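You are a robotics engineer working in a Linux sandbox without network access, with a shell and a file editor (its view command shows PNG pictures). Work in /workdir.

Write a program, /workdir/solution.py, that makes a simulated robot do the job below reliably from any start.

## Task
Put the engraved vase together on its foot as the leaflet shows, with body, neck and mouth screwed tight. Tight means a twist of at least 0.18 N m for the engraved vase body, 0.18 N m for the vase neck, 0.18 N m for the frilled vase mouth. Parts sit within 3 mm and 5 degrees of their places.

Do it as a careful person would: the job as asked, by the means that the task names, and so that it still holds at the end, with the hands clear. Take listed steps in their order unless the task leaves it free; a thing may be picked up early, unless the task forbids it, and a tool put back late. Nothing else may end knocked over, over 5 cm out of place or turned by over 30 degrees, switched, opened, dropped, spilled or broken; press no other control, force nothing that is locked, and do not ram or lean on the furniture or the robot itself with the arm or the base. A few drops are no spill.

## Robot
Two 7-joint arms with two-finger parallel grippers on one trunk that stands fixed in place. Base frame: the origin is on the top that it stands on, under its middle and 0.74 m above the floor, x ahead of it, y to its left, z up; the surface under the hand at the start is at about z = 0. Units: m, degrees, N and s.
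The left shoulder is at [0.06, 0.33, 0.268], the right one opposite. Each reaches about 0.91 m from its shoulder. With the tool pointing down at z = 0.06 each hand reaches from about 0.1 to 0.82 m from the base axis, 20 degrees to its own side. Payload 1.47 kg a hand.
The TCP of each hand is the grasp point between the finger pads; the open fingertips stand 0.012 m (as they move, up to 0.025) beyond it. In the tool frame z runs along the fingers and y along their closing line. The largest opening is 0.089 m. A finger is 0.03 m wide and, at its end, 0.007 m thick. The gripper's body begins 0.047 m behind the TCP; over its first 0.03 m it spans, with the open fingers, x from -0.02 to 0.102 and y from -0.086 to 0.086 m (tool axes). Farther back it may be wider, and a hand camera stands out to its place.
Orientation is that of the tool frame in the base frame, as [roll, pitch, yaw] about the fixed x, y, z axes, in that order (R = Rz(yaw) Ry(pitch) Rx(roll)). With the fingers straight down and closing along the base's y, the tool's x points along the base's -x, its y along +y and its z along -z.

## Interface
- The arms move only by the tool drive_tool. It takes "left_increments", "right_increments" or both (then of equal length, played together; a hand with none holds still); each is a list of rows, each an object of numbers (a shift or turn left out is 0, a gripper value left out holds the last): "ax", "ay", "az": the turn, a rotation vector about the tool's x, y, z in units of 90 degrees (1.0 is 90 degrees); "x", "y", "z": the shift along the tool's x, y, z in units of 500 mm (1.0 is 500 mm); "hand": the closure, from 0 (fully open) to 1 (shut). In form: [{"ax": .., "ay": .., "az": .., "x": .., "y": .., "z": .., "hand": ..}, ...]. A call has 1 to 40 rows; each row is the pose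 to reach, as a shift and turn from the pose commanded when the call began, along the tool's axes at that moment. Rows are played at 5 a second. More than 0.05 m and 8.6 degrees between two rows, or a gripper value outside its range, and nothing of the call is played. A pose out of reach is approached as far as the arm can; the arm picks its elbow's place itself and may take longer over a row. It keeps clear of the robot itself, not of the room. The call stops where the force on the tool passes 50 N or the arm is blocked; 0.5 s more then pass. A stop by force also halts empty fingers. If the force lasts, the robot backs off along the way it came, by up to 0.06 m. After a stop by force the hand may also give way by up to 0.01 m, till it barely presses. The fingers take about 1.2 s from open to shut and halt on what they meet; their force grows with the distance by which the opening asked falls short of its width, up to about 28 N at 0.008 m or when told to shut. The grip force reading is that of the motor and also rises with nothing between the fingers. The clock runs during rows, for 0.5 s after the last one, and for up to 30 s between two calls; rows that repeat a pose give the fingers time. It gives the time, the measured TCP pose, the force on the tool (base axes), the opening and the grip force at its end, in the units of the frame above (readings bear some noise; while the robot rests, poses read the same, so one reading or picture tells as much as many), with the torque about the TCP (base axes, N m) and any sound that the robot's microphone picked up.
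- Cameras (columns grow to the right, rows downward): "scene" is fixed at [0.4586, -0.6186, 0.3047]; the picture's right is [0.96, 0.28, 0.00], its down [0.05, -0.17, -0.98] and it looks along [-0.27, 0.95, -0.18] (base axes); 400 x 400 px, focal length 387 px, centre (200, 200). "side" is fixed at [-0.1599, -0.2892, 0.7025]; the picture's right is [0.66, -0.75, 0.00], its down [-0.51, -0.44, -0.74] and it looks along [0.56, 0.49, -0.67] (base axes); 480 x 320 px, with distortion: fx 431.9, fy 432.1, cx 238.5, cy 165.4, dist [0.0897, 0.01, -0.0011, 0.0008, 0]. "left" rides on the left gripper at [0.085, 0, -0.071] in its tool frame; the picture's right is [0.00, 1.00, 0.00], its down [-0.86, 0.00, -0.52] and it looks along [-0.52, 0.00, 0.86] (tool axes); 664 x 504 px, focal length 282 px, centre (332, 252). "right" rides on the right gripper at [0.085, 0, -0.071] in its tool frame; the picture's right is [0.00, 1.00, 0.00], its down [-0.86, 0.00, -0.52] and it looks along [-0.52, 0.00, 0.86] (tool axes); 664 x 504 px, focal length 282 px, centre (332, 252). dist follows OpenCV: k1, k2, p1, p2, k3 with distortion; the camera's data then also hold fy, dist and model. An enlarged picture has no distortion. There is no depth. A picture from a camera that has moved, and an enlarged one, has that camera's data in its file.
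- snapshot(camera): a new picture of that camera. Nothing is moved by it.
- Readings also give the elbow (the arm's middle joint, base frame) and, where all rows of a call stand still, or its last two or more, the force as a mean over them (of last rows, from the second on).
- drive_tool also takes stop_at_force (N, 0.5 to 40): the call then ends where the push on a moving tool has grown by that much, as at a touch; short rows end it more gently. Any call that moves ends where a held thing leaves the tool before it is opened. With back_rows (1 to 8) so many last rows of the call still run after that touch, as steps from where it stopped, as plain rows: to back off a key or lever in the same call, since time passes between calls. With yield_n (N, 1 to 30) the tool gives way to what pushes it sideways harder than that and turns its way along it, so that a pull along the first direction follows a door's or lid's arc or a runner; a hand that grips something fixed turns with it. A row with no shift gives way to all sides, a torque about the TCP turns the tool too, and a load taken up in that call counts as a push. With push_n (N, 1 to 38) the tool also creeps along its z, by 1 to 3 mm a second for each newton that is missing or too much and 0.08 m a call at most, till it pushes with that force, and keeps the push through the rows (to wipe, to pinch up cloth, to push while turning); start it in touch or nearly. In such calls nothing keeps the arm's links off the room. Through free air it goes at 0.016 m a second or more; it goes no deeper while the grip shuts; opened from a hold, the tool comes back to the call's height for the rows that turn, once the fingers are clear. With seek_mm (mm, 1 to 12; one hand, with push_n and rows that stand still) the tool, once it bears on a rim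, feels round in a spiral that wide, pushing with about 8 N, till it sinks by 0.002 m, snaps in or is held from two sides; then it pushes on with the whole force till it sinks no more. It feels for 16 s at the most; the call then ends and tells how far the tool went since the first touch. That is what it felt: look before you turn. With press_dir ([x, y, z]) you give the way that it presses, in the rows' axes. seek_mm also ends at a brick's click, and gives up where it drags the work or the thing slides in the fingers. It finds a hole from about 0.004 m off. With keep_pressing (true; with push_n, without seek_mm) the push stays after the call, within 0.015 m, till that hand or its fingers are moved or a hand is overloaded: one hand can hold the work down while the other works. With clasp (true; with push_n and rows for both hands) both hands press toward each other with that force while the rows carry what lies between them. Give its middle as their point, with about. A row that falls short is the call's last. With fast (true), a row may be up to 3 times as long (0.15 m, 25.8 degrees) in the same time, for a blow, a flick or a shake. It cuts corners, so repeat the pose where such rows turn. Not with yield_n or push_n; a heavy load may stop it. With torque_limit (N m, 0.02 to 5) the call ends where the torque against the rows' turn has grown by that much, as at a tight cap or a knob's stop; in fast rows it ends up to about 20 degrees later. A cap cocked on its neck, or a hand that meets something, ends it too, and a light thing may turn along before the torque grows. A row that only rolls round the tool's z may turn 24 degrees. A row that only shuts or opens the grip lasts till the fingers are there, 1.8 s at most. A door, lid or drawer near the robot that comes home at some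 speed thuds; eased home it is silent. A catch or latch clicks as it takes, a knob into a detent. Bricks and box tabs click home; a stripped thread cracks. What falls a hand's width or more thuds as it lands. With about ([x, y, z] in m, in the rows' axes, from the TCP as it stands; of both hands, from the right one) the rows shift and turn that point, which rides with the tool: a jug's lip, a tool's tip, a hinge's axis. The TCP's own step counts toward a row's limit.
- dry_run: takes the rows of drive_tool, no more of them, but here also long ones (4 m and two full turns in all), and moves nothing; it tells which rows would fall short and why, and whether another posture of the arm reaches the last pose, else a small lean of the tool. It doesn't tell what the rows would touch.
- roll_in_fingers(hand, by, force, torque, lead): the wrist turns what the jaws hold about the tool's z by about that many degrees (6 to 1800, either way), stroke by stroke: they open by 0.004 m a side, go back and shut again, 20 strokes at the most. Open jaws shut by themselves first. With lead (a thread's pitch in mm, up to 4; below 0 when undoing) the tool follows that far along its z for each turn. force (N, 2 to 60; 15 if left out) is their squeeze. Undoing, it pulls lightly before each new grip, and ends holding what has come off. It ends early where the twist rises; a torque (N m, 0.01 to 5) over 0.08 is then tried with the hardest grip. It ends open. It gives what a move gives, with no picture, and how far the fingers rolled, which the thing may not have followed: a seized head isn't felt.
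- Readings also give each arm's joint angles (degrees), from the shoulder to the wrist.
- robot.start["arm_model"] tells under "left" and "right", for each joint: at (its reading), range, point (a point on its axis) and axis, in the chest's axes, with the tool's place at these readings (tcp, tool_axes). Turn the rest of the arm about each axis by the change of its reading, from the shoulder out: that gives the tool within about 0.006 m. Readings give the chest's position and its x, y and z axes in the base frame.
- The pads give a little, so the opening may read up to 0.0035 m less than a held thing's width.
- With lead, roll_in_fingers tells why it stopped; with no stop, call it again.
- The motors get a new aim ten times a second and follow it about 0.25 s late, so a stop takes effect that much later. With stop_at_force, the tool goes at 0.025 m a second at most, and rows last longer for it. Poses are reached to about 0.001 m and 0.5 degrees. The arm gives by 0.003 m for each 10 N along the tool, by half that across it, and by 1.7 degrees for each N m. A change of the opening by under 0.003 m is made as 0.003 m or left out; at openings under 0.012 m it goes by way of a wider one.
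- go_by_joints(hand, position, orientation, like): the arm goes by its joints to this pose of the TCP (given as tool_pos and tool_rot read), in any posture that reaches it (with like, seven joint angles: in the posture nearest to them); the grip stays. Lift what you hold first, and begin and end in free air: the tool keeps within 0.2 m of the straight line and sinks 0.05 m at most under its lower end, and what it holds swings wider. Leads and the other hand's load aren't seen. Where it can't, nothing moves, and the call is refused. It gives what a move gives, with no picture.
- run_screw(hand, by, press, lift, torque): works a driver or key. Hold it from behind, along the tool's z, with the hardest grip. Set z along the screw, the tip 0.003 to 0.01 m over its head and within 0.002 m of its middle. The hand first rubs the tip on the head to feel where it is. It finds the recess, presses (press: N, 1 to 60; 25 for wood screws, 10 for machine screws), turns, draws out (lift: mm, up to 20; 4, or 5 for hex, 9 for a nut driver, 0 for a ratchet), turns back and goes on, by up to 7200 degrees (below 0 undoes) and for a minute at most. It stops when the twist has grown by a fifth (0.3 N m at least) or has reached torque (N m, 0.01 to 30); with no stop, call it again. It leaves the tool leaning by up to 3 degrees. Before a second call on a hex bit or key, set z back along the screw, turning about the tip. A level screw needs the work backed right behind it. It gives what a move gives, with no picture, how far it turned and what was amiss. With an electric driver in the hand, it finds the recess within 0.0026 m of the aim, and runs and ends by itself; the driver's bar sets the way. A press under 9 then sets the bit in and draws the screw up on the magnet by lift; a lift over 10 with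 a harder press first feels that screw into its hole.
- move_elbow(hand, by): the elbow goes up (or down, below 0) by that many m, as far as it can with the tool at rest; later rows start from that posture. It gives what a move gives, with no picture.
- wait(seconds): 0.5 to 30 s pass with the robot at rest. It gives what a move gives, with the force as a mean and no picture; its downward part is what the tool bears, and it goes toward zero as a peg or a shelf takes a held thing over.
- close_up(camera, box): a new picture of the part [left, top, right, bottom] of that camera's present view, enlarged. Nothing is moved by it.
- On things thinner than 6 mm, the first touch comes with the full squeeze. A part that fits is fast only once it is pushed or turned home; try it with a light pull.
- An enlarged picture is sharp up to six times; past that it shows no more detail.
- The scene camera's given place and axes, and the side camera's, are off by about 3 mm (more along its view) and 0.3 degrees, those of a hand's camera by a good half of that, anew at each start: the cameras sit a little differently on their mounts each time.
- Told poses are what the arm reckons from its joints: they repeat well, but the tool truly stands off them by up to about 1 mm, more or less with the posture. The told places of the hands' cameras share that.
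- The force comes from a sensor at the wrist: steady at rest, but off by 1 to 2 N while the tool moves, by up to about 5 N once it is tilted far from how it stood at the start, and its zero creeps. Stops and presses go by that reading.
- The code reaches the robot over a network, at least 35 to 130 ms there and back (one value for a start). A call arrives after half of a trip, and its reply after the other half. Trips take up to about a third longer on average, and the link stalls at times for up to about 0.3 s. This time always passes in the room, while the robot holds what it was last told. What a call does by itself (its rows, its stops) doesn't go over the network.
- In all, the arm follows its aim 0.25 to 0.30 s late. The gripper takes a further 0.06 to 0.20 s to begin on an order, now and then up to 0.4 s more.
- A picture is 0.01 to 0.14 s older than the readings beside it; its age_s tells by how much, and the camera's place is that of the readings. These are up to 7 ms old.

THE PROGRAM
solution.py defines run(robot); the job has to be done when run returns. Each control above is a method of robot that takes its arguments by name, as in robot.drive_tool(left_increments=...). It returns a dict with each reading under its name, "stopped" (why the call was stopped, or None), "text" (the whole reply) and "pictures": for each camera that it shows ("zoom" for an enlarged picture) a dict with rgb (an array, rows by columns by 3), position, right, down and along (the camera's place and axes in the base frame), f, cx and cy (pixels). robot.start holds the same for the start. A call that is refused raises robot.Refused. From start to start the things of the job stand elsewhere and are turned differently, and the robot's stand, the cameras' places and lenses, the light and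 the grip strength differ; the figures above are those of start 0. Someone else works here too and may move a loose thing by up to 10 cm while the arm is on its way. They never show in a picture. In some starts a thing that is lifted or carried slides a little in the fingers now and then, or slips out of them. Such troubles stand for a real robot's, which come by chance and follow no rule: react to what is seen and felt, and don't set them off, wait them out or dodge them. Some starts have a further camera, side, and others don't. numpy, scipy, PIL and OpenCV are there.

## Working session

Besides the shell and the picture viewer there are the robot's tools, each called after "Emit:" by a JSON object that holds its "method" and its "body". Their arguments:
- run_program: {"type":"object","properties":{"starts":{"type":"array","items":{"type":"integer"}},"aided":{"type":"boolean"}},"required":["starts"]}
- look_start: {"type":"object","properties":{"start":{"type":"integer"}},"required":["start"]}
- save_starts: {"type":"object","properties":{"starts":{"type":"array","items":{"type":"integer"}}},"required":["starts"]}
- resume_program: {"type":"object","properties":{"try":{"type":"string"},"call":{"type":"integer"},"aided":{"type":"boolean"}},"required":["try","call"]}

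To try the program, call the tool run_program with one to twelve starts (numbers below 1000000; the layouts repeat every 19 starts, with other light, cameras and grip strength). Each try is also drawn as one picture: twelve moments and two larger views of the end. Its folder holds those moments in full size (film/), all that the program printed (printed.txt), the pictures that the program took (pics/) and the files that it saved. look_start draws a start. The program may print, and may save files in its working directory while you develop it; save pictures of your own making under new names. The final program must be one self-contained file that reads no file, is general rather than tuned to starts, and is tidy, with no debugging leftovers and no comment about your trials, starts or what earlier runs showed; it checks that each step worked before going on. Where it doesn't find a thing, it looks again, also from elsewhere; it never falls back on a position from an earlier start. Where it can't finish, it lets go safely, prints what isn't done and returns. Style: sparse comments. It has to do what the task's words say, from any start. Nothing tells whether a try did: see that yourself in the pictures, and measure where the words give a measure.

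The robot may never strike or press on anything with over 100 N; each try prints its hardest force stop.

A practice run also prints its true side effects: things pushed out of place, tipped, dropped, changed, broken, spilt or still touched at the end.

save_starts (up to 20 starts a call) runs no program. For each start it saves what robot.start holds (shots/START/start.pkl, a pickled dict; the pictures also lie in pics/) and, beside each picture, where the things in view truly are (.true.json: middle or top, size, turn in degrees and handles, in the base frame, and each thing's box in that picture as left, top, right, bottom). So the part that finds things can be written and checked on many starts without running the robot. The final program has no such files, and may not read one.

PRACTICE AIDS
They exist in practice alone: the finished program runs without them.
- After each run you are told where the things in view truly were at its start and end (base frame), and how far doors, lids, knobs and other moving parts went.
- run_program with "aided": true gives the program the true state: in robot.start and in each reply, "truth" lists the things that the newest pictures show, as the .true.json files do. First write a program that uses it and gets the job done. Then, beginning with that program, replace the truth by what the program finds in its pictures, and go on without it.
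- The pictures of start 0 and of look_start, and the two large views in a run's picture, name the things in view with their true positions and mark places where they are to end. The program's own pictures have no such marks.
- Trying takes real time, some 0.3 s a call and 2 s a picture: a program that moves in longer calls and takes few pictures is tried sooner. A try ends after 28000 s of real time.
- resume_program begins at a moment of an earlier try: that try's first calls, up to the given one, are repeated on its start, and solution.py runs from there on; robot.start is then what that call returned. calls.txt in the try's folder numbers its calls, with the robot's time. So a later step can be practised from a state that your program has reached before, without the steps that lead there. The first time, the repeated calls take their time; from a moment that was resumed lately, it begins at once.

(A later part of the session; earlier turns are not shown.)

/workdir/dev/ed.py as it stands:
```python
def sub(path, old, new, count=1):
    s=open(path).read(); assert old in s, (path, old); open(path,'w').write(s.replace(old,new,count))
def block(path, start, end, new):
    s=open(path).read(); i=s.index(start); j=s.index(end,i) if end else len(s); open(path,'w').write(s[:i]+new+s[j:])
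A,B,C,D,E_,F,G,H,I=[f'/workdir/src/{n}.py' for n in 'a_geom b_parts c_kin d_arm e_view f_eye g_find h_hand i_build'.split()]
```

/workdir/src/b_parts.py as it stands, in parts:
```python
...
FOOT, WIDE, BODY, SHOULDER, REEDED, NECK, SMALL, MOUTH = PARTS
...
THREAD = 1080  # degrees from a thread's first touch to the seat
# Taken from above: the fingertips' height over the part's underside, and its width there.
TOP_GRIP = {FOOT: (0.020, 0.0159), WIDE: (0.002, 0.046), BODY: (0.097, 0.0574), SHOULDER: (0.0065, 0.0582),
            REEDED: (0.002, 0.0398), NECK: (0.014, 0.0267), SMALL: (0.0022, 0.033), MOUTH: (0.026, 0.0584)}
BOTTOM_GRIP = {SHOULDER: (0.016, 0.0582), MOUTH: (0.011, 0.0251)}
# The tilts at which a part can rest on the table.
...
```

```bash
cd /workdir && ls runs | tr '\n' ' ' | cut -c1-3000; echo; grep -h "slipped out" runs/0{34,40,42,54}_*/printed.txt | sort | uniq -c; ls dev; cat dev/log.py | head -120
```

```text
002_start0 003_start0 004_start0 005_start0 006_start1 006_start12 007_start1 008_start0 008_start1 008_start2 008_start3 008_start4 008_start5 008_start6 008_start7 008_start8 008_start9 009_start10 009_start11 009_start12 009_start13 009_start14 009_start15 009_start16 009_start17 009_start18 010_start1 011_start1 012_start1 013_start1 014_start1 015_start1 016_start1 017_start1 018_start0 018_start4 019_start0 019_start4 019_start8 020_start0 020_start2 020_start4 021_start1 021_start10 021_start11 021_start12 021_start13 021_start14 021_start3 021_start5 021_start6 021_start7 021_start8 021_start9 022_start3 022_start9 023_start7 024_start7 025_start7 026_start102 026_start104 026_start106 026_start107 026_start109 026_start110 026_start111 026_start112 026_start113 026_start98 027_start104 028_start104 029_start104 029_start112 030_start104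 031_start104 032_start104 033_start111 034_start200 034_start201 034_start202 034_start203 034_start204 034_start205 034_start206 034_start207 034_start208 034_start209 035_start206 036_start14 036_start9 037_start12 037_start9 038_start9 039_start12 039_start9 040_start305 040_start306 040_start307 040_start308 040_start309 040_start310 040_start311 040_start312 040_start313 040_start314 040_start317 040_start320 041_start309 042_start399 042_start402 042_start404 042_start405 042_start407 042_start410 042_start411 042_start412 042_start413 042_start414 042_start416 042_start417 043_start405 044_start405 045_start18 046_start121 046_start122 046_start124 046_start131 047_start122 048_start122 049_start122 050_start122 051_start0 052_start0 053_start0 054_start500 054_start501 054_start502 054_start503 054_start504 054_start505 054_start506 054_start507 054_start508 054_start509 054_start510 054_start511 055_start502 055_start508 056_start508 

      2 Trouble: the engraved vase body slipped out of the fingers
      2 Trouble: the frilled vase mouth slipped out of the fingers
      6 Trouble: the reeded bead ring slipped out of the fingers
      3 Trouble: the small bead ring slipped out of the fingers
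      1 Trouble: the vase foot slipped out of the fingers
      4 Trouble: the vase neck slipped out of the fingers
      2 Trouble: the vase shoulder slipped out of the fingers
      2 Trouble: the wide bead ring slipped out of the fingers
chat.py
cover.py
cover_show.py
data.py
e1.py
e10.py
e11.py
e12.py
e13.py
e14.py
e15.py
e16.py
e17.py
e18.py
e18b.py
e2.py
e3.py
e4.py
e5.py
e6.py
e7.py
e8.py
e9.py
ed.py
ent.py
fake.py
gap8.py
hard.py
help.py
likes.py
lim.py
lim2.py
log.py
mech.py
p1.py
replay.py
res.py
room.py
seq.py
tri.py
tw2.py
util.py
import time, traceback
_L = open('log.txt', 'w'); _J = open('joints.txt', 'w'); _S = dict(cell=None, fits=[], n=0, depth=0, calls=0)
class _Stop(BaseException): pass
def log(*a):
    c = _S['cell']; print(f"{c.state['time'] if c else 0:7.1f} #{_S['calls']}", '  ' * _S['depth'], *a, file=_L, flush=True)
def mm(v): return np.round(np.asarray(v) * 1000, 1)
_call = Cell.call
def _logged(self, control, **k):
    _S['cell'] = self; _S['calls'] += 1
    if self.state['time'] > _S.get('limit', 1600): raise _Stop()
    if control == 'go_by_joints': print(f"{self.state['time']:.1f}", k['hand'], *np.degrees(self.arms[k['hand']].q).round(1), *np.round(k['like'], 1), end=' ', file=_J)
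    try:
        try: r = _call(self, control, **k)
        finally:
            if control == 'go_by_joints': print(*np.degrees(self.arms[k['hand']].q).round(1), f"{self.state['time']:.1f}", file=_J, flush=True)
    except Trouble as t:
        log('CALL', control, 'raised', t); raise
    h = k.get('hand') or next((x for x in HANDS if x + '_increments' in k), None)
    if h:
        a = self.arms[h]; o = {x: (np.round(y, 4).tolist()) for x, y in k.items() if 'increments' not in x and x not in ('hand', 'position', 'like', 'orientation', 'about')}
        rows = k.get(h + '_increments'); last = ''
        if rows: last = f"n{len(rows)} d={mm([rows[-1].get(x,0)/2 for x in 'xyz'])} az={rows[-1].get('az',0)*90:.1f}" + (f" w={(1-rows[-1]['hand'])*88.8:.0f}" if 'hand' in rows[-1] else '')
        extra = [l[:150] for l in r['text'].split('\n') if l and not l.startswith(('left_', 'right_', 'chest', 'time', 'left joints', 'right joints', 'stopped in row', 'truth'))]
        log('.', h[0], control[:5], last, o or '', '->', mm(a.p), a.read('tool_rot'), f"j7={a.wound:.0f} F={a.read('force')} T={a.read('wrist_torque')} w={a.width*1000:.1f} g={a.read('gripper_force')}", (r['stopped'] or '')[:90], extra or '')
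        if extra and any(w in ' '.join(extra) for w in ('crack', 'thud')): print('SOUND', self.state['time'], extra)
    return r
Cell.call = _logged
_fit = fit
def fit(views, part, pose, prior, reach=0.002, screens=()):
    r = _fit(views, part, pose, prior, reach, screens); _S['fits'].append((views, part, r[0], r[1], screens)); return r
def _truth(part):
    c = _S['cell']; name = FOOT.name if part.name == 'vase' else part.name
    t = [t for t in c.state.get('truth', []) if t['name'] == name]
    return (t[0]['centre'], t[0]['yaw'], t[0]['tilt']) if t else ''
def _desc(x):
    return x.name if hasattr(x, 'name') else f"({mm(x.p)} {np.round(x.axis,3)})" if isinstance(x, Pose) else '' if isinstance(x, (list, Cell, dict, View)) else '' if 'object at' in str(x) or 'function' in str(x) else str(x)[:60]
def _wrap(name, pictures=False):
    f = globals()[name]
    def g(*a, **k):
        if pictures: _S['fits'] = []
        else: log('>', name, *[_desc(x) for x in a])
        _S['depth'] += 1; r = None
        try:
            r = f(*a, **k); return r
        except Exception as e:
            if not getattr(e, 'seen', 0):
                e.seen = 1; log('!!', name, repr(e), '' if isinstance(e, Trouble) else traceback.format_exc())
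            raise
        finally:
            _S['depth'] -= 1
            if pictures and _S['fits']:
                views, part, pose, score, scr = max(_S['fits'], key=lambda x: x[3]); _S['n'] += 1
                log(f"[{_S['n']}]", name, part.name, _desc(pose), [round(x[3], 2) for x in _S['fits']], 'centre', mm(pose.at(part.height / 2)), 'true', _truth(part), 'in hand ' + _desc(a[0].in_hand) if name == 'look_in_hand' else '')
                ims = [overlay(v, [(part, pose, scr.get(v, ()) if isinstance(scr, dict) else scr)]) for v in views]
                cv2.imwrite(f"n{_S['n']:03d}.jpg", np.hstack(ims)[:, :, ::-1], [cv2.IMWRITE_JPEG_QUALITY, 80])
            elif name in ('screw_home',): log('<', name, r); print(a[1].name[-5:], 'twist', r and round(r, 2), end='; ')
            elif name == 'scan' and r is not None: log('<', {p.name[:10]: mm(q.at(p.height / 2))[:2].tolist() for p, q in r.items()}, np.round(_S['cell'].room.leaflet[0], 3))
            elif name == 'calibrate': log('<', mm(a[0].eye.mount[:3]), np.degrees(a[0].eye.mount[3:]).round(2))
    globals()[name] = g
for _n in 'hand_over survey scan calibrate pick put_down shift fetch site_foot lower_on_stud put_on tighten screw_home draw_tight recover lay_aside look_round'.split(): _wrap(_n)
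for _n in 'look_at look_in_hand look_down hold_body'.split(): _wrap(_n, True)
_run = run
def run(robot):
    try: _run(robot)
    except _Stop: print('DEV LIMIT')
    print('t', _S['cell'].state['time'])
_print = print
def print(*a, **k):
    if a and str(a[0]).startswith('Trouble: '): _print(f"{_S['cell'].state['time']:.0f}:" + a[0][9:].replace('the ', '').replace(' out of fingers', '').replace(' bead ring', '').replace('engraved vase ', '').replace('frilled vase ', '')[:70], end='; ')
    else: _print(*a, **k)
_cov = check_on_vase
def check_on_vase(arm, part, proud):
    try: return _cov(arm, part, proud)
    finally: log('YAWS', part.name, {t['name'].split()[-1][:4] if 'vase' in t['name'] else t['name'][:4]: (round(t['yaw']), round(t['centre'][2] * 1000, 1)) for t in arm.cell.state.get('truth', []) if t['name'] in (FOOT.name, BODY.name, NECK.name, MOUTH.name)})
```

```bash
cd /workdir && python3 - <<'E'
import sys; sys.path.insert(0,'dev')
from ed import *
sub(B,'''# Taken from above: the fingertips' height over the part's underside, and its width there.
TOP_GRIP = {FOOT: (0.020, 0.0159), WIDE: (0.002, 0.046), BODY: (0.097, 0.0574), SHOULDER: (0.0065, 0.0582),
            REEDED: (0.002, 0.0398), NECK: (0.014, 0.0267), SMALL: (0.0022, 0.033), MOUTH: (0.026, 0.0584)}''',
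'''# Taken from above: the fingertips' height over the part's underside, and its width there.
# The flat rings are held as deep as can be, with the fingertips just touching the table.
TOP_GRIP = {FOOT: (0.020, 0.0159), WIDE: (-0.0005, 0.046), BODY: (0.097, 0.0574), SHOULDER: (0.0065, 0.0582),
            REEDED: (-0.0005, 0.0398), NECK: (0.014, 0.0267), SMALL: (-0.0005, 0.033), MOUTH: (0.026, 0.0584)}''')
E
cat build.sh fk.sh lg.sh; cat dev/lim2.py; (time ./fk.sh n 0 19) 2>&1 | tail -30
```

```text
#!/bin/bash
# usage: build.sh [dev tail files]
cd /workdir; cat src/*.py "$@" > solution.py; python3 -c "import ast;ast.parse(open('solution.py').read())"
#!/bin/bash
# fk.sh mode first last
cd /workdir; export OMP_NUM_THREADS=1 OPENBLAS_NUM_THREADS=1
timeout ${T:-560} python3 dev/fake.py $1 $2 $3 2 > /tmp/f0.txt 2>&1 & timeout ${T:-560} python3 dev/fake.py $1 $(($2+1)) $3 2 > /tmp/f1.txt 2>&1; wait; cat /tmp/f0.txt /tmp/f1.txt | cut -c1-420
#!/bin/bash
# lg.sh RUN : outline of a log ; lg.sh RUN from to : calls between sim times
f=/workdir/runs/$1/log.txt
if [ -z "$2" ]; then grep -v '^ *[0-9.]* #[0-9]* *\. ' $f | grep -v '> survey\|> scan\|> fetch\|> site\|< {\|> calib' | sed 's/   */ /g; s/ centre .* true/ true/; s/engraved vase //; s/ bead ring//;s/frilled vase //' | cut -c1-${W:-170}
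else awk -v a=$2 -v b=$3 '$1>=a && $1<=b' $f | sed 's/   */ /g; s/stopped in row/STOP/; s/(left hand)//; s/(right hand)//; s/the force on the tool changed.*/force/; s/the torque grew.*/torque/; s/stop_at_force/saf/; s/torque_limit/tl/; s/ drive//; s/, /,/g' | cut -c1-${W:-220}; fi
_S['limit'] = 2500
0 0 16s moves 73 65 ['wide', 'body', 'neck', 'neck'] OK 1 
2 0 11s moves 67 74 ['body', 'neck'] OK 1 
4 0 19s moves 68 75 ['body', 'neck', 'neck'] OK 1 
6 0 21s moves 90 87 ['body', 'neck', 'neck', 'mouth'] OK 1 
8 0 27s moves 97 89 ['body', 'neck', 'neck'] OK 1 ['screw_home/take_hold:gap -0.002', 'screw_home:gap -0.002', 'back_out:gap -0.002']
10 0 22s moves 86 76 ['foot', 'body', 'neck', 'mouth'] OK 1 
12 0 18s moves 88 89 ['body', 'neck', 'neck'] OK 1 
14 0 14s moves 63 73 ['body', 'neck'] OK 1 
16 0 23s moves 89 92 ['foot', 'body', 'neck', 'neck', 'mouth'] OK 1 
18 0 15s moves 70 72 ['body', 'reeded', 'neck'] OK 1 
1 0 26s moves 88 92 ['body', 'neck'] OK 1 
3 0 36s moves 97 85 ['body', 'body', 'neck', 'neck'] OK 1 
5 0 15s moves 87 80 ['foot', 'body', 'neck'] OK 1 
7 0 28s moves 83 88 ['foot', 'body', 'neck'] OK 1 
9 0 13s moves 66 67 ['body', 'neck'] OK 1 
11 0 37s moves 102 98 ['foot', 'body', 'reeded', 'neck', 'neck'] OK 1 
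13 0 20s moves 108 97 ['foot', 'body', 'neck', 'neck'] OK 1 
15 0 28s moves 87 85 ['foot', 'body', 'shoulder', 'neck', 'mouth'] OK 1 
17 0 11s moves 70 67 ['body', 'neck'] OK 1 

real	3m34.804s
user	6m36.597s
sys	0m1.685s
```

```bash
cd /workdir && ./build.sh dev/util.py dev/log.py dev/lim2.py
```

```text
(no output)
```

Emit:
{"method": "run_program", "body": {"starts": [512,513,514,515]}}

```text
start 512: the program ran to its end; ended at 873 s after 590 calls; force stops 0; side effects: none; picture: runs/057_start512/film.png
truly, at the start (base frame, m): vase foot middle [0.437, 0.178, 0.019], turned 152.0 degrees; wide bead ring middle [0.195, 0.117, 0.006], turned 9.0 degrees; vase shoulder middle [0.247, -0.064, 0.013], turned -2.0 degrees; reeded bead ring middle [0.159, 0.436, 0.005], turned -162.0 degrees; small bead ring middle [0.448, 0.034, 0.006], turned 46.0 degrees; engraved vase body middle [0.275, 0.309, 0.025], turned -148.0 degrees; vase neck middle [0.391, -0.111, 0.013], turned 139.0 degrees; frilled vase mouth middle [0.46, 0.328, 0.02], turned 59.0 degrees; leaflet middle [0.622, 0.081, 0.133], turned -87.0 degrees; rouge can middle [0.695, -0.4, 0.021], turned -110.0 degrees
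truly, at the end (base frame, m): vase foot middle [0.441, 0.18, 0.019], turned 117.0 degrees; wide bead ring middle [0.441, 0.179, 0.022], turned 32.0 degrees; vase shoulder middle [0.44, 0.18, 0.149], turned 125.0 degrees; reeded bead ring middle [0.441, 0.18, 0.166], turned -105.0 degrees; small bead ring middle [0.441, 0.179, 0.203], turned 101.0 degrees; engraved vase body middle [0.441, 0.18, 0.105], turned -27.0 degrees; vase neck middle [0.441, 0.18, 0.195], turned 76.0 degrees; frilled vase mouth middle [0.441, 0.18, 0.229], turned 85.0 degrees; polished show vase middle [0.705, 0.71, 0.201], turned -90.0 degrees
 body twist 0.32; 308:fingers missed vase shoulder;  neck twist 0.3; mouth twist 0.31; The vase is together and tight.
t 872.7

start 513: the program ran to its end; ended at 941 s after 658 calls; force stops 0; side effects: none; picture: runs/057_start513/film.png
truly, at the start (base frame, m): vase foot middle [0.256, -0.067, 0.019], turned 98.0 degrees; wide bead ring middle [0.121, 0.248, 0.006], turned 90.0 degrees; vase shoulder middle [0.295, 0.34, 0.013], turned 130.0 degrees; reeded bead ring middle [0.276, 0.195, 0.005], turned 73.0 degrees; small bead ring middle [0.306, 0.016, 0.006], turned 123.0 degrees; engraved vase body middle [0.416, 0.21, 0.025], turned 34.0 degrees; vase neck middle [0.448, 0.091, 0.013], turned -27.0 degrees; frilled vase mouth middle [0.375, 0.458, 0.02], turned 12.0 degrees; leaflet middle [0.657, 0.269, 0.133], turned -95.0 degrees
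truly, at the end (base frame, m): vase foot middle [0.258, -0.069, 0.019], turned 47.0 degrees; wide bead ring middle [0.258, -0.069, 0.022], turned -120.0 degrees; vase shoulder middle [0.258, -0.069, 0.149], turned 125.0 degrees; reeded bead ring middle [0.258, -0.069, 0.166], turned -164.0 degrees; small bead ring middle [0.259, -0.069, 0.203], turned 157.0 degrees; engraved vase body middle [0.258, -0.069, 0.105], turned -63.0 degrees; vase neck middle [0.258, -0.069, 0.195], turned 166.0 degrees; frilled vase mouth middle [0.258, -0.069, 0.229], turned 16.0 degrees
167:body does not sit in fingers as it should;  body twist 0.35;  neck twist 0.31; 753:mouth slipped; 773:fingers missed mouth; mouth twist 0.32; The vase is together and tight.
t 940.5

start 514: the program ran to its end; ended at 1214 s after 891 calls; force stops 0; side effects: none; picture: runs/057_start514/film.png
truly, at the start (base frame, m): vase foot middle [0.387, 0.12, 0.019], turned 14.0 degrees; wide bead ring middle [0.37, -0.066, 0.006], turned -151.0 degrees; vase shoulder middle [0.478, -0.108, 0.013], turned -35.0 degrees; reeded bead ring middle [0.378, 0.271, 0.005], turned -56.0 degrees; small bead ring middle [0.346, -0.161, 0.006], turned 25.0 degrees; engraved vase body middle [0.233, 0.097, 0.025], turned 88.0 degrees; vase neck middle [0.201, -0.187, 0.013], turned 106.0 degrees; frilled vase mouth middle [0.475, 0.205, 0.02], turned -3.0 degrees; leaflet middle [0.668, 0.04, 0.133], turned -94.0 degrees
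truly, at the end (base frame, m): vase foot middle [0.401, 0.114, 0.019], turned -143.0 degrees; wide bead ring middle [0.401, 0.114, 0.022], turned -150.0 degrees; vase shoulder middle [0.401, 0.114, 0.149], turned 45.0 degrees; reeded bead ring middle [0.401, 0.114, 0.166], turned -19.0 degrees; small bead ring middle [0.402, 0.114, 0.203], turned -135.0 degrees; engraved vase body middle [0.401, 0.114, 0.105], turned -58.0 degrees; vase neck middle [0.401, 0.114, 0.195], turned 118.0 degrees; frilled vase mouth middle [0.401, 0.114, 0.229], turned 2.0 degrees
 body twist 0.31;  neck twist 0.27; mouth twist 0.32; The vase is together and tight.
t 1214.3

start 515: the program ran to its end; ended at 887 s after 626 calls; force stops 0; side effects: none; picture: runs/057_start515/film.png
truly, at the start (base frame, m): vase foot middle [0.248, -0.04, 0.019], turned 177.0 degrees; wide bead ring middle [0.451, 0.203, 0.006], turned -161.0 degrees; vase shoulder middle [0.462, 0.041, 0.013], turned -66.0 degrees; reeded bead ring middle [0.219, 0.099, 0.005], turned 10.0 degrees; small bead ring middle [0.121, -0.072, 0.006], turned 22.0 degrees; engraved vase body middle [0.341, 0.142, 0.025], turned -58.0 degrees; vase neck middle [0.454, -0.12, 0.013], turned -88.0 degrees; frilled vase mouth middle [0.391, 0.305, 0.02], turned 85.0 degrees; leaflet middle [0.637, 0.104, 0.133], turned -89.0 degrees
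truly, at the end (base frame, m): vase foot middle [0.249, -0.046, 0.019], turned 117.0 degrees; wide bead ring middle [0.25, -0.047, 0.022], turned -133.0 degrees; vase shoulder middle [0.249, -0.046, 0.149], turned 6.0 degrees; reeded bead ring middle [0.25, -0.046, 0.166], turned 64.0 degrees; small bead ring middle [0.249, -0.045, 0.203], turned -56.0 degrees; engraved vase body middle [0.249, -0.046, 0.105], turned 65.0 degrees; vase neck middle [0.249, -0.046, 0.195], turned -83.0 degrees; frilled vase mouth middle [0.249, -0.046, 0.229], turned 83.0 degrees; polished show vase middle [0.705, 0.71, 0.201], turned -90.0 degrees
 body twist 0.31;  neck twist 0.33; 606:fingers missed small; mouth twist 0.33; The vase is together and tight.
t 887.2
```

```bash
cd /workdir && for s in 512 513 514 515; do echo == $s; awk '/> pick .*ring/{f=1} f{print} /look_in_hand/{if(f){f=0; print "--"}}' runs/057_start$s/log.txt | grep -E "w=(2[0-9]|3[0-4]) |look_in_hand|!!" | sed 's/   */ /g; s/centre .* in hand/in hand/' | cut -c1-200; done
```

```text
== 512
 89.9 #61 . r drive n1 d=[0. 0. 0.] az=0.0 w=34 -> [194.8 117.8 23.9] [-179.7, 0.2, 120.0] j7=-45 F=[1.3, 0.5, 3.0] T=[0.03, -0.06, -0.02] w=46.0 g=27.8 
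 91.7 #64 [5] look_in_hand wide bead ring ([194.7 117.6 58.5] [0.004 0.002 1. ]) [0.87, 0.87, 0.87] in hand ([-0.5 1.3 23.7] [-0.003 -0.004 -1. ])
 373.1 #260 . l drive n1 d=[0. 0. 0.] az=0.0 w=28 -> [160.7 436.7 29.7] [179.8, 30.4, 40.2] j7=2 F=[0.0, -0.5, -0.1] T=[0.03, 0.02, -0.04] w=40.0 g=27.7 
 374.9 #263 [29] look_in_hand reeded bead ring ([174.6 448. 54.3] [-0.012 -0.009 1. ]) [0.84, 0.84, 0.85] in hand ([14.8 -0.6 26.8] [-0.515 0.003 -0.857])
 397.2 #278 . l drive n1 d=[0. 0. 0.] az=0.0 w=28 -> [315.2 554.5 24.7] [180.0, -0.1, 40.1] j7=2 F=[-0.8, -0.6, 4.7] T=[-0.01, -0.03, 0.0] w=39.2 g=28.3 
 399.1 #281 [32] look_in_hand reeded bead ring ([314.2 553.5 57.6] [-0.02 0.004 1. ]) [0.77, 0.79, 0.79, 0.55, 0.79, 0.79, 0.76, 0.75, 0.12, 0.1, 0.11] in hand ([ 0.6 -0.6 24.9] [-0.001 0.001 -1. ])
 671.9 #459 . l drive n1 d=[0. 0. 0.] az=0.0 w=21 -> [448.5 32.9 25.4] [-180.0, -0.1, 40.1] j7=-65 F=[0.6, -1.0, 2.2] T=[-0.07, -0.07, -0.02] w=32.8 g=27.7 
 675.3 #462 [53] look_in_hand small bead ring ([447.3 32.3 58.6] [ 0.001 -0.006 1. ]) [0.82, 0.84, 0.84] in hand ([ 0.7 -0.6 25.2] [ 0.003 0. -1. ])
== 513
 96.1 #62 . r drive n1 d=[0. 0. 0.] az=0.0 w=34 -> [122.6 245.7 29.5] [-179.9, 30.1, -40.0] j7=67 F=[-0.6, 0.4, 2.4] T=[-0.06, -0.25, -0.04] w=45.6 g=27.8 
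 97.9 #65 [4] look_in_hand wide bead ring ([134.8 233.3 45.8] [-0. 0.001 1. ]) [0.9, 0.9, 0.9] in hand ([12.8 -0.8 26.9] [-0.503 -0.002 -0.864])
 121.4 #82 . r drive n1 d=[0. 0. 0.] az=0.0 w=34 -> [149.7 103.8 23.7] [-179.9, 0.2, 59.9] j7=20 F=[1.1, -1.2, 2.2] T=[0.09, 0.06, 0.01] w=45.1 g=28.0 
 123.2 #85 [7] look_in_hand wide bead ring ([149.2 102.7 58.4] [ 0.001 -0.002 1. ]) [0.9, 0.9, 0.9] in hand ([ 1.2 -0.8 23.9] [-0.006 -0.003 -1. ])
 420.9 #286 . r drive n1 d=[0. 0. 0.] az=0.0 w=28 -> [275. 194.7 24.6] [-180.0, 0.1, 59.7] j7=9 F=[-0.6, 0.8, 2.7] T=[0.12, 0.01, -0.03] w=39.2 g=28.1 
 422.8 #289 [29] look_in_hand reeded bead ring ([274.2 193.9 57.8] [0.001 0.003 1. ]) [0.85, 0.86, 0.86] in hand ([ 1. -0.8 24.8] [-0.003 -0. -1. ])
 709.9 #496 . l drive n1 d=[0. 0. 0.] az=0.0 w=21 -> [306.2 16.2 24.8] [-179.8, 0.3, 20.0] j7=-73 F=[0.2, -0.8, 2.1] T=[-0.04, -0.06, -0.03] w=32.5 g=28.1 
 711.9 #499 [50] look_in_hand small bead ring ([305.7 16.5 59.3] [-0.001 -0.005 1. ]) [0.86, 0.86, 0.86] in hand ([-1.1 -0.1 24.9] [-0.009 -0.003 -1. ])
== 514
 106.9 #66 . l drive n1 d=[0. 0. 0.] az=0.0 w=34 -> [370.4 -67.5 23.7] [-179.8, -0.2, -59.7] j7=7 F=[-1.1, -1.0, 2.9] T=[0.06, 0.03, -0.02] w=46.0 g=24.3 
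 108.8 #69 [4] look_in_hand wide bead ring ([370.9 -65.7 58.3] [-0.003 0.003 1. ]) [0.86, 0.86, 0.86] in hand ([-2.6 -0.6 23.5] [ 0.002 -0.004 -1. ])
 600.4 #478 . l drive n1 d=[0. 0. 0.] az=0.0 w=28 -> [379.6 270.5 24.2] [180.0, -0.1, 40.0] j7=-51 F=[0.1, -0.2, 2.4] T=[0.06, -0.03, -0.02] w=39.6 g=23.8 
 602.2 #481 [24] look_in_hand reeded bead ring ([378.4 269.7 58.6] [-0.003 -0.002 1. ]) [0.86, 0.76, 0.86] in hand ([-1.9 -0.6 24.3] [ 0.001 0. -1. ])
 991.0 #748 . l drive n1 d=[0. 0. 0.] az=0.0 w=21 -> [ 346.1 -161.2 25. ] [-180.0, -0.1, -119.9] j7=60 F=[-0.1, 0.5, 1.8] T=[-0.07, -0.01, -0.03] w=32.4 g=24.0 
 993.0 #751 [51] look_in_hand small bead ring ([ 346.7 -160.3 58.6] [0.003 0.005 1. ]) [0.8, 0.82, 0.82, 0.82, 0.82, 0.82, 0.82, 0.19, 0.23, 0.22, 0.22] in hand ([-1.6 -0.6 24.9] [ 0. -0. -1.])
== 515
 91.9 #62 . l drive n1 d=[0. 0. 0.] az=0.0 w=34 -> [451.7 204.3 23.6] [-180.0, 0.0, -19.6] j7=-3 F=[-0.6, -0.7, 1.5] T=[-0.06, -0.01, 0.01] w=45.5 g=28.0 
 93.7 #65 [4] look_in_hand wide bead ring ([450.7 205.2 60.1] [-0.004 0.001 1. ]) [0.85, 0.85, 0.85] in hand ([-1.6 -0.7 23.5] [-0.003 -0.002 -1. ])
 367.9 #260 . r drive n1 d=[0. 0. 0.] az=0.0 w=28 -> [217.7 97.2 23.6] [-180.0, 0.0, 120.0] j7=-61 F=[0.1, -0.1, 0.6] T=[0.04, -0.03, 0.0] w=40.0 g=28.1 
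 369.6 #263 [27] look_in_hand reeded bead ring ([217. 94.6 58.3] [0.001 0.002 1. ]) [0.85, 0.85, 0.85] in hand ([ 0. -1.2 23.8] [-0.003 -0. -1. ])
 606.0 #427 . l drive n1 d=[0. 0. 0.] az=0.0 w=21 -> [122.4 -72.3 25.3] [-180.0, 0.0, -100.5] j7=18 F=[-1.6, 1.0, 2.2] T=[-0.09, 0.11, -0.02] w=21.2 g=1.0 
 606.0 #427 !! pick Trouble('the fingers missed the small bead ring') 
 645.5 #460 . l drive n1 d=[0. 0. 0.] az=0.0 w=21 -> [ 196.1 -102. 31.1] [-179.9, 25.0, -179.8] j7=59 F=[0.1, 0.5, -1.0] T=[-0.08, -0.06, -0.02] w=32.8 g=27.8 
 647.4 #463 [49] look_in_hand small bead ring ([ 179.7 -102.8 57.3] [ 0.007 -0.003 1. ]) [0.81, 0.86, 0.86] in hand ([11.6 -0.6 28.5] [-0.425 -0.004 -0.905])
 686.3 #487 . r drive n1 d=[0. 0. 0.] az=0.0 w=21 -> [268.3 130.4 24.1] [-179.7, 0.1, -0.1] j7=53 F=[-0.3, -0.1, -0.4] T=[0.07, -0.05, 0.01] w=32.4 g=27.2 
 688.0 #490 [53] look_in_hand small bead ring ([268.4 129.8 59.5] [-0.002 0.002 1. ]) [0.81, 0.81, 0.81] in hand ([ 1.7 -1.2 24.2] [-0.005 -0.008 -1. ])
```

```bash
cd /workdir && ./lg.sh 057_start515 585 612; echo; ./lg.sh 057_start512 290 310
```

```text
 586.1 #413 . l n6 d=[0. 0. 0.] az=-109.5 -> [249.3 -44.1 268.7] [179.8,-0.3,69.4] j7=-128 F=[0.3,0.3,-0.6] T=[-0.08,0.06,-0.01] w=48.8 g=0.1 
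 586.1 #414 [44] look_down vase neck ([250.8 -44.8 171.4] [0.001 0. 1. ]) [0.79,0.79,0.79] centre [250.8 -44.8 195.9] true 
 586.1 #414 YAWS vase neck {}
 586.1 #414 > put_on small bead ring
 586.1 #414 > fetch small bead ring 
 586.1 #414 > pick left small bead ring 
 587.8 #415 . l n1 d=[0. 0. 0.] az=0.0 w=55 -> [249.2 -43.7 267.9] [179.8,-0.3,69.4] j7=-128 F=[0.4,0.6,-1.1] T=[-0.09,0.09,0.0] w=54.7 g=0.1 
 588.9 #416 . r go_by -> [ 319.9 -116.4 202. ] [176.8,-87.9,137.9] j7=-142 F=[1.6,1.3,3.8] T=[-0.4,-0.41,0.32] w=88.7 g=0.0 
 591.0 #417 . r go_by -> [ 384.4 -398.5 124.5] [-139.1,-5.8,31.8] j7=-72 F=[1.2,1.0,-0.4] T=[-0.08,0.14,0.15] w=88.7 g=0.1 
 593.9 #418 . r go_by -> [ 268.7 -691.2 241.3] [-179.9,-2.1,-59.9] j7=0 F=[0.0,-0.4,-0.2] T=[0.07,0.0,0.0] w=88.7 g=0.0 
 595.2 #419 . l go_by -> [249.2 -43.9 308.4] [179.7,-0.3,69.4] j7=-128 F=[0.1,0.5,-1.4] T=[-0.08,0.03,-0.01] w=54.7 g=0.1 
 597.0 #420 . l go_by -> [104.1 43.2 294. ] [-172.4,3.7,2.3] j7=-78 F=[-0.2,0.5,-0.9] T=[-0.07,0.0,-0.01] w=54.7 g=0.0 
 599.6 #421 . l go_by -> [119.2 -71.5 94.3] [-179.9,0.2,-99.9] j7=18 F=[-0.1,0.5,-0.7] T=[-0.09,0.0,-0.01] w=54.7 g=0.2 
 599.6 #422 [45] look_at small bead ring ([122.7 -71.1 0.1] [0. 0.001 1. ]) [0.71] centre [122.7 -71.1 5.6] true 
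 600.5 #423 . l n1 d=[-1. -3.4 0.3] az=0.1 -> [123.2 -71.2 94.3] [179.7,-0.1,-99.9] j7=19 F=[0.1,0.3,-0.9] T=[-0.05,0.03,-0.01] w=54.7 g=0.2 
 600.5 #424 [46] look_at small bead ring ([122.6 -71.1 0.2] [0. 0.001 1. ]) [0.73] centre [122.6 -71.1 5.7] true 
 601.5 #425 . l n1 d=[-0. 0.5 20.3] az=0.1 w=55 -> [121.9 -70.5 73.2] [-179.9,0.2,-100.4] j7=19 F=[-0.3,0.4,-1.0] T=[-0.06,-0.02,-0.01] w=54.7 g=0.0 
 604.7 #426 . l n13 d=[ 0.6 -0.7 49.2] az=0.0 {'saf': 5} -> [123.2 -72. 23.8] [-179.9,0.1,-100.4] j7=18 F=[-0.1,1.0,-1.6] T=[-0.16,0.0,0.0] w=54.7 g=0.0 
 606.0 #427 . l n1 d=[0. 0. 0.] az=0.0 w=21 -> [122.4 -72.3 25.3] [-180.0,0.0,-100.5] j7=18 F=[-1.6,1.0,2.2] T=[-0.09,0.11,-0.02] w=21.2 g=1.0 
 606.0 #427 !! pick Trouble('the fingers missed the small bead ring') 
 606.0 #427 > recover small bead ring the fingers missed the small bead ring
 607.4 #428 . l n1 d=[0. 0. 0.] az=0.0 w=55 -> [123.3 -71.8 24.3] [180.0,0.0,-100.0] j7=18 F=[0.0,0.4,-0.8] T=[-0.07,0.01,-0.01] w=55.3 g=0.0 
 608.5 #429 . l n3 d=[ -0. -0. -70.] az=0.0 -> [123.2 -70.8 93.8] [180.0,0.0,-100.0] j7=19 F=[-0.3,0.5,-1.2] T=[-0.08,-0.04,-0.01] w=55.3 g=0.0 
 608.5 #429 > survey 
 609.7 #430 . l go_by -> [123.4 -71.3 134.6] [180.0,-0.1,-99.9] j7=19 F=[0.1,0.3,-1.3] T=[-0.07,0.03,-0.01] w=55.3 g=0.1 

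 290.1 #200 . l n1 d=[0. 0. 0.] az=0.0 w=75 -> [438.9 176.8 137.1] [-179.6,0.0,97.9] j7=-119 F=[-0.3,-0.3,0.1] T=[0.04,-0.02,0.0] w=76.0 g=0.1 
 290.9 #201 . l n1 d=[-0. -0. -4.] az=0.0 -> [436.1 177.3 137.2] [-178.0,-0.4,97.9] j7=-118 F=[0.7,0.1,0.4] T=[0.02,0.03,0.0] w=76.0 g=0.0 
 290.9 #201 < screw_home 0.32
 291.7 #202 . l n1 d=[0. 0. 0.] az=0.0 w=75 -> [436.1 177.2 137.2] [-178.0,-0.3,97.9] j7=-118 F=[0.5,0.2,0.4] T=[0.02,0.01,0.0] w=76.0 g=0.1 
 293.1 #203 . l n4 d=[ -0. 0. -90.3] az=0.0 -> [439.7 177.6 227.7] [-178.1,-0.3,97.9] j7=-117 F=[0.2,-0.2,0.1] T=[0.03,0.02,-0.01] w=76.0 g=0.1 
 294.8 #204 . l n5 d=[0. 0. 0.] az=96.8 -> [439.4 178. 227.3] [-179.9,1.8,0.8] j7=-21 F=[0.0,-0.3,-0.2] T=[0.04,0.0,-0.01] w=76.0 g=0.0 
 296.6 #206 . l n6 d=[0. 0. 0.] az=-109.2 -> [439.7 177.5 227.2] [-178.1,-0.8,110.4] j7=-129 F=[0.0,-0.2,-0.2] T=[0.03,0.0,-0.01] w=76.0 g=0.3 
 296.6 #207 [19] look_down engraved vase body ([438.3 177.1 26.6] [-0.002 -0.001 1. ]) [0.51,0.51,0.51] centre [438.1 177. 104.6] true 
 296.6 #207 YAWS engraved vase body {}
 296.6 #207 > put_on vase shoulder
 296.6 #207 > fetch vase shoulder 
 296.6 #207 > pick left vase shoulder 
 299.0 #208 . l n1 d=[0. 0. 0.] az=0.0 w=80 -> [439.7 177.6 227.2] [-178.0,-0.8,110.2] j7=-129 F=[0.1,-0.2,-0.2] T=[0.02,0.01,0.0] w=80.0 g=0.1 
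 301.1 #209 . l go_by -> [246.7 -59.5 97.2] [-180.0,0.0,-0.1] j7=-65 F=[0.0,-0.2,-0.2] T=[0.03,0.0,0.0] w=80.0 g=0.1 
 301.1 #210 [20] look_at vase shoulder ([246.7 -64.7 0.3] [0. 0. 1.]) [0.71] centre [246.7 -64.7 12.7] true 
 302.1 #211 . l n1 d=[-0. 5.2 -0.5] az=-0.1 -> [247. -64.5 98. ] [179.9,0.1,0.1] j7=-65 F=[0.0,-0.2,-0.1] T=[0.02,0.0,0.0] w=80.0 g=0.1 
 302.1 #212 [21] look_at vase shoulder ([246.7 -64.5 0.1] [0. 0. 1.]) [0.71] centre [246.7 -64.5 12.5] true 
 303.1 #213 . l n1 d=[-0.3 0. 20.3] az=0.1 w=80 -> [246.7 -64.8 77.6] [179.9,0.0,0.1] j7=-66 F=[0.2,-0.4,-0.1] T=[0.04,0.02,0.0] w=80.0 g=0.0 
 306.3 #214 . l n13 d=[-0. -0.3 49.9] az=0.0 {'saf': 5} -> [246.9 -64.1 28. ] [179.9,0.0,0.1] j7=-65 F=[-0.1,-0.3,0.1] T=[0.04,-0.02,0.0] w=80.0 g=0.1 
 307.7 #215 . l n1 d=[0. 0. 0.] az=0.0 w=46 -> [246.9 -64.2 28.1] [179.9,0.0,0.1] j7=-65 F=[0.0,-0.3,0.0] T=[0.04,0.01,0.0] w=46.0 g=0.0 
 307.7 #215 !! pick Trouble('the fingers missed the vase shoulder') 
 307.7 #215 > recover vase shoulder the fingers missed the vase shoulder
 309.1 #216 . l n1 d=[0. 0. 0.] az=0.0 w=80 -> [246.9 -64.1 28. ] [179.9,0.0,0.1] j7=-65 F=[0.0,-0.2,0.0] T=[0.03,0.0,0.0] w=80.0 g=0.0 
```

```bash
cd /workdir && ./lg.sh 057_start514 | grep -v "look_\|YAWS" | cut -c1-120 | sed -n 1,90p
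```

```text
 52.8 #32 < [-0.1 1. -2.3] [0.25 0.02 0.04]
 81.9 #54 < [-1. 0.6 3.4] [0.13 0.1 0.05]
 81.9 #54 > put_on wide
 81.9 #54 > pick left wide 
 112.2 #70 > lower_on_stud left
 135.5 #87 > put_on body
 135.5 #87 > shift body 
 135.5 #87 > pick right body 
 158.5 #100 > put_down right 
 176.9 #109 > pick right body 
 193.5 #120 > lower_on_stud right
 223.4 #138 > tighten body
 240.4 #148 > screw_home left body ([389.2 122.8 30.4] [-0.003 -0.001 1. ])
 343.7 #228 > draw_tight left 4.166666666666667e-06 -0.02
 400.0 #287 > draw_tight left 4.166666666666667e-06 -0.01
 461.4 #352 > draw_tight left 4.166666666666667e-06 -0.02
 514.9 #408 > draw_tight left 4.166666666666667e-06 -0.02
 541.2 #437 < screw_home 0.31
 546.6 #443 > put_on vase shoulder
 546.6 #443 > pick left vase shoulder 
 562.1 #453 > lower_on_stud left
 589.0 #471 > put_on reeded
 589.0 #471 > pick left reeded 
 606.1 #483 > lower_on_stud left
 649.4 #515 > put_on vase neck
 649.4 #515 > shift vase neck 
 649.4 #515 > pick right vase neck 
 670.4 #528 > put_down right 
 670.4 #529 CALL go_by_joints raised go_by_joints was refused: it found no way there; nothing moved
 686.4 #538 > pick left vase neck 
 717.1 #554 > lower_on_stud left
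 787.2 #602 > tighten vase neck
 828.6 #621 [47] hold_body vase ([398.1 114.4 -0.2] [-0.002 -0.004 1. ]) [0.58] true 
 832.5 #625 > screw_home right vase neck ([398.3 113.9 174.4] [ 0.002 -0.004 1. ])
 889.2 #659 > draw_tight right 3.4722222222222224e-06 -0.02
 931.8 #704 > draw_tight right 3.4722222222222224e-06 -0.02
 954.6 #729 < screw_home 0.27
 962.6 #737 > put_on small
 962.6 #737 > pick left small 
 996.4 #752 > lower_on_stud left
 1023.0 #769 > put_on mouth
 1023.0 #769 > pick left mouth 
 1043.8 #783 > lower_on_stud left
 1074.8 #802 > tighten mouth
 1114.7 #820 [62] hold_body vase ([401.5 113.4 -0.7] [0. 0.005 1. ]) [0.59] true 
 1118.8 #824 > screw_home right mouth ([401.1 114. 211.9] [-0.005 0.008 1. ])
 1169.2 #852 > draw_tight right 3.4722222222222224e-06 -0.03
 1194.9 #878 < screw_home 0.31999999999999995
```

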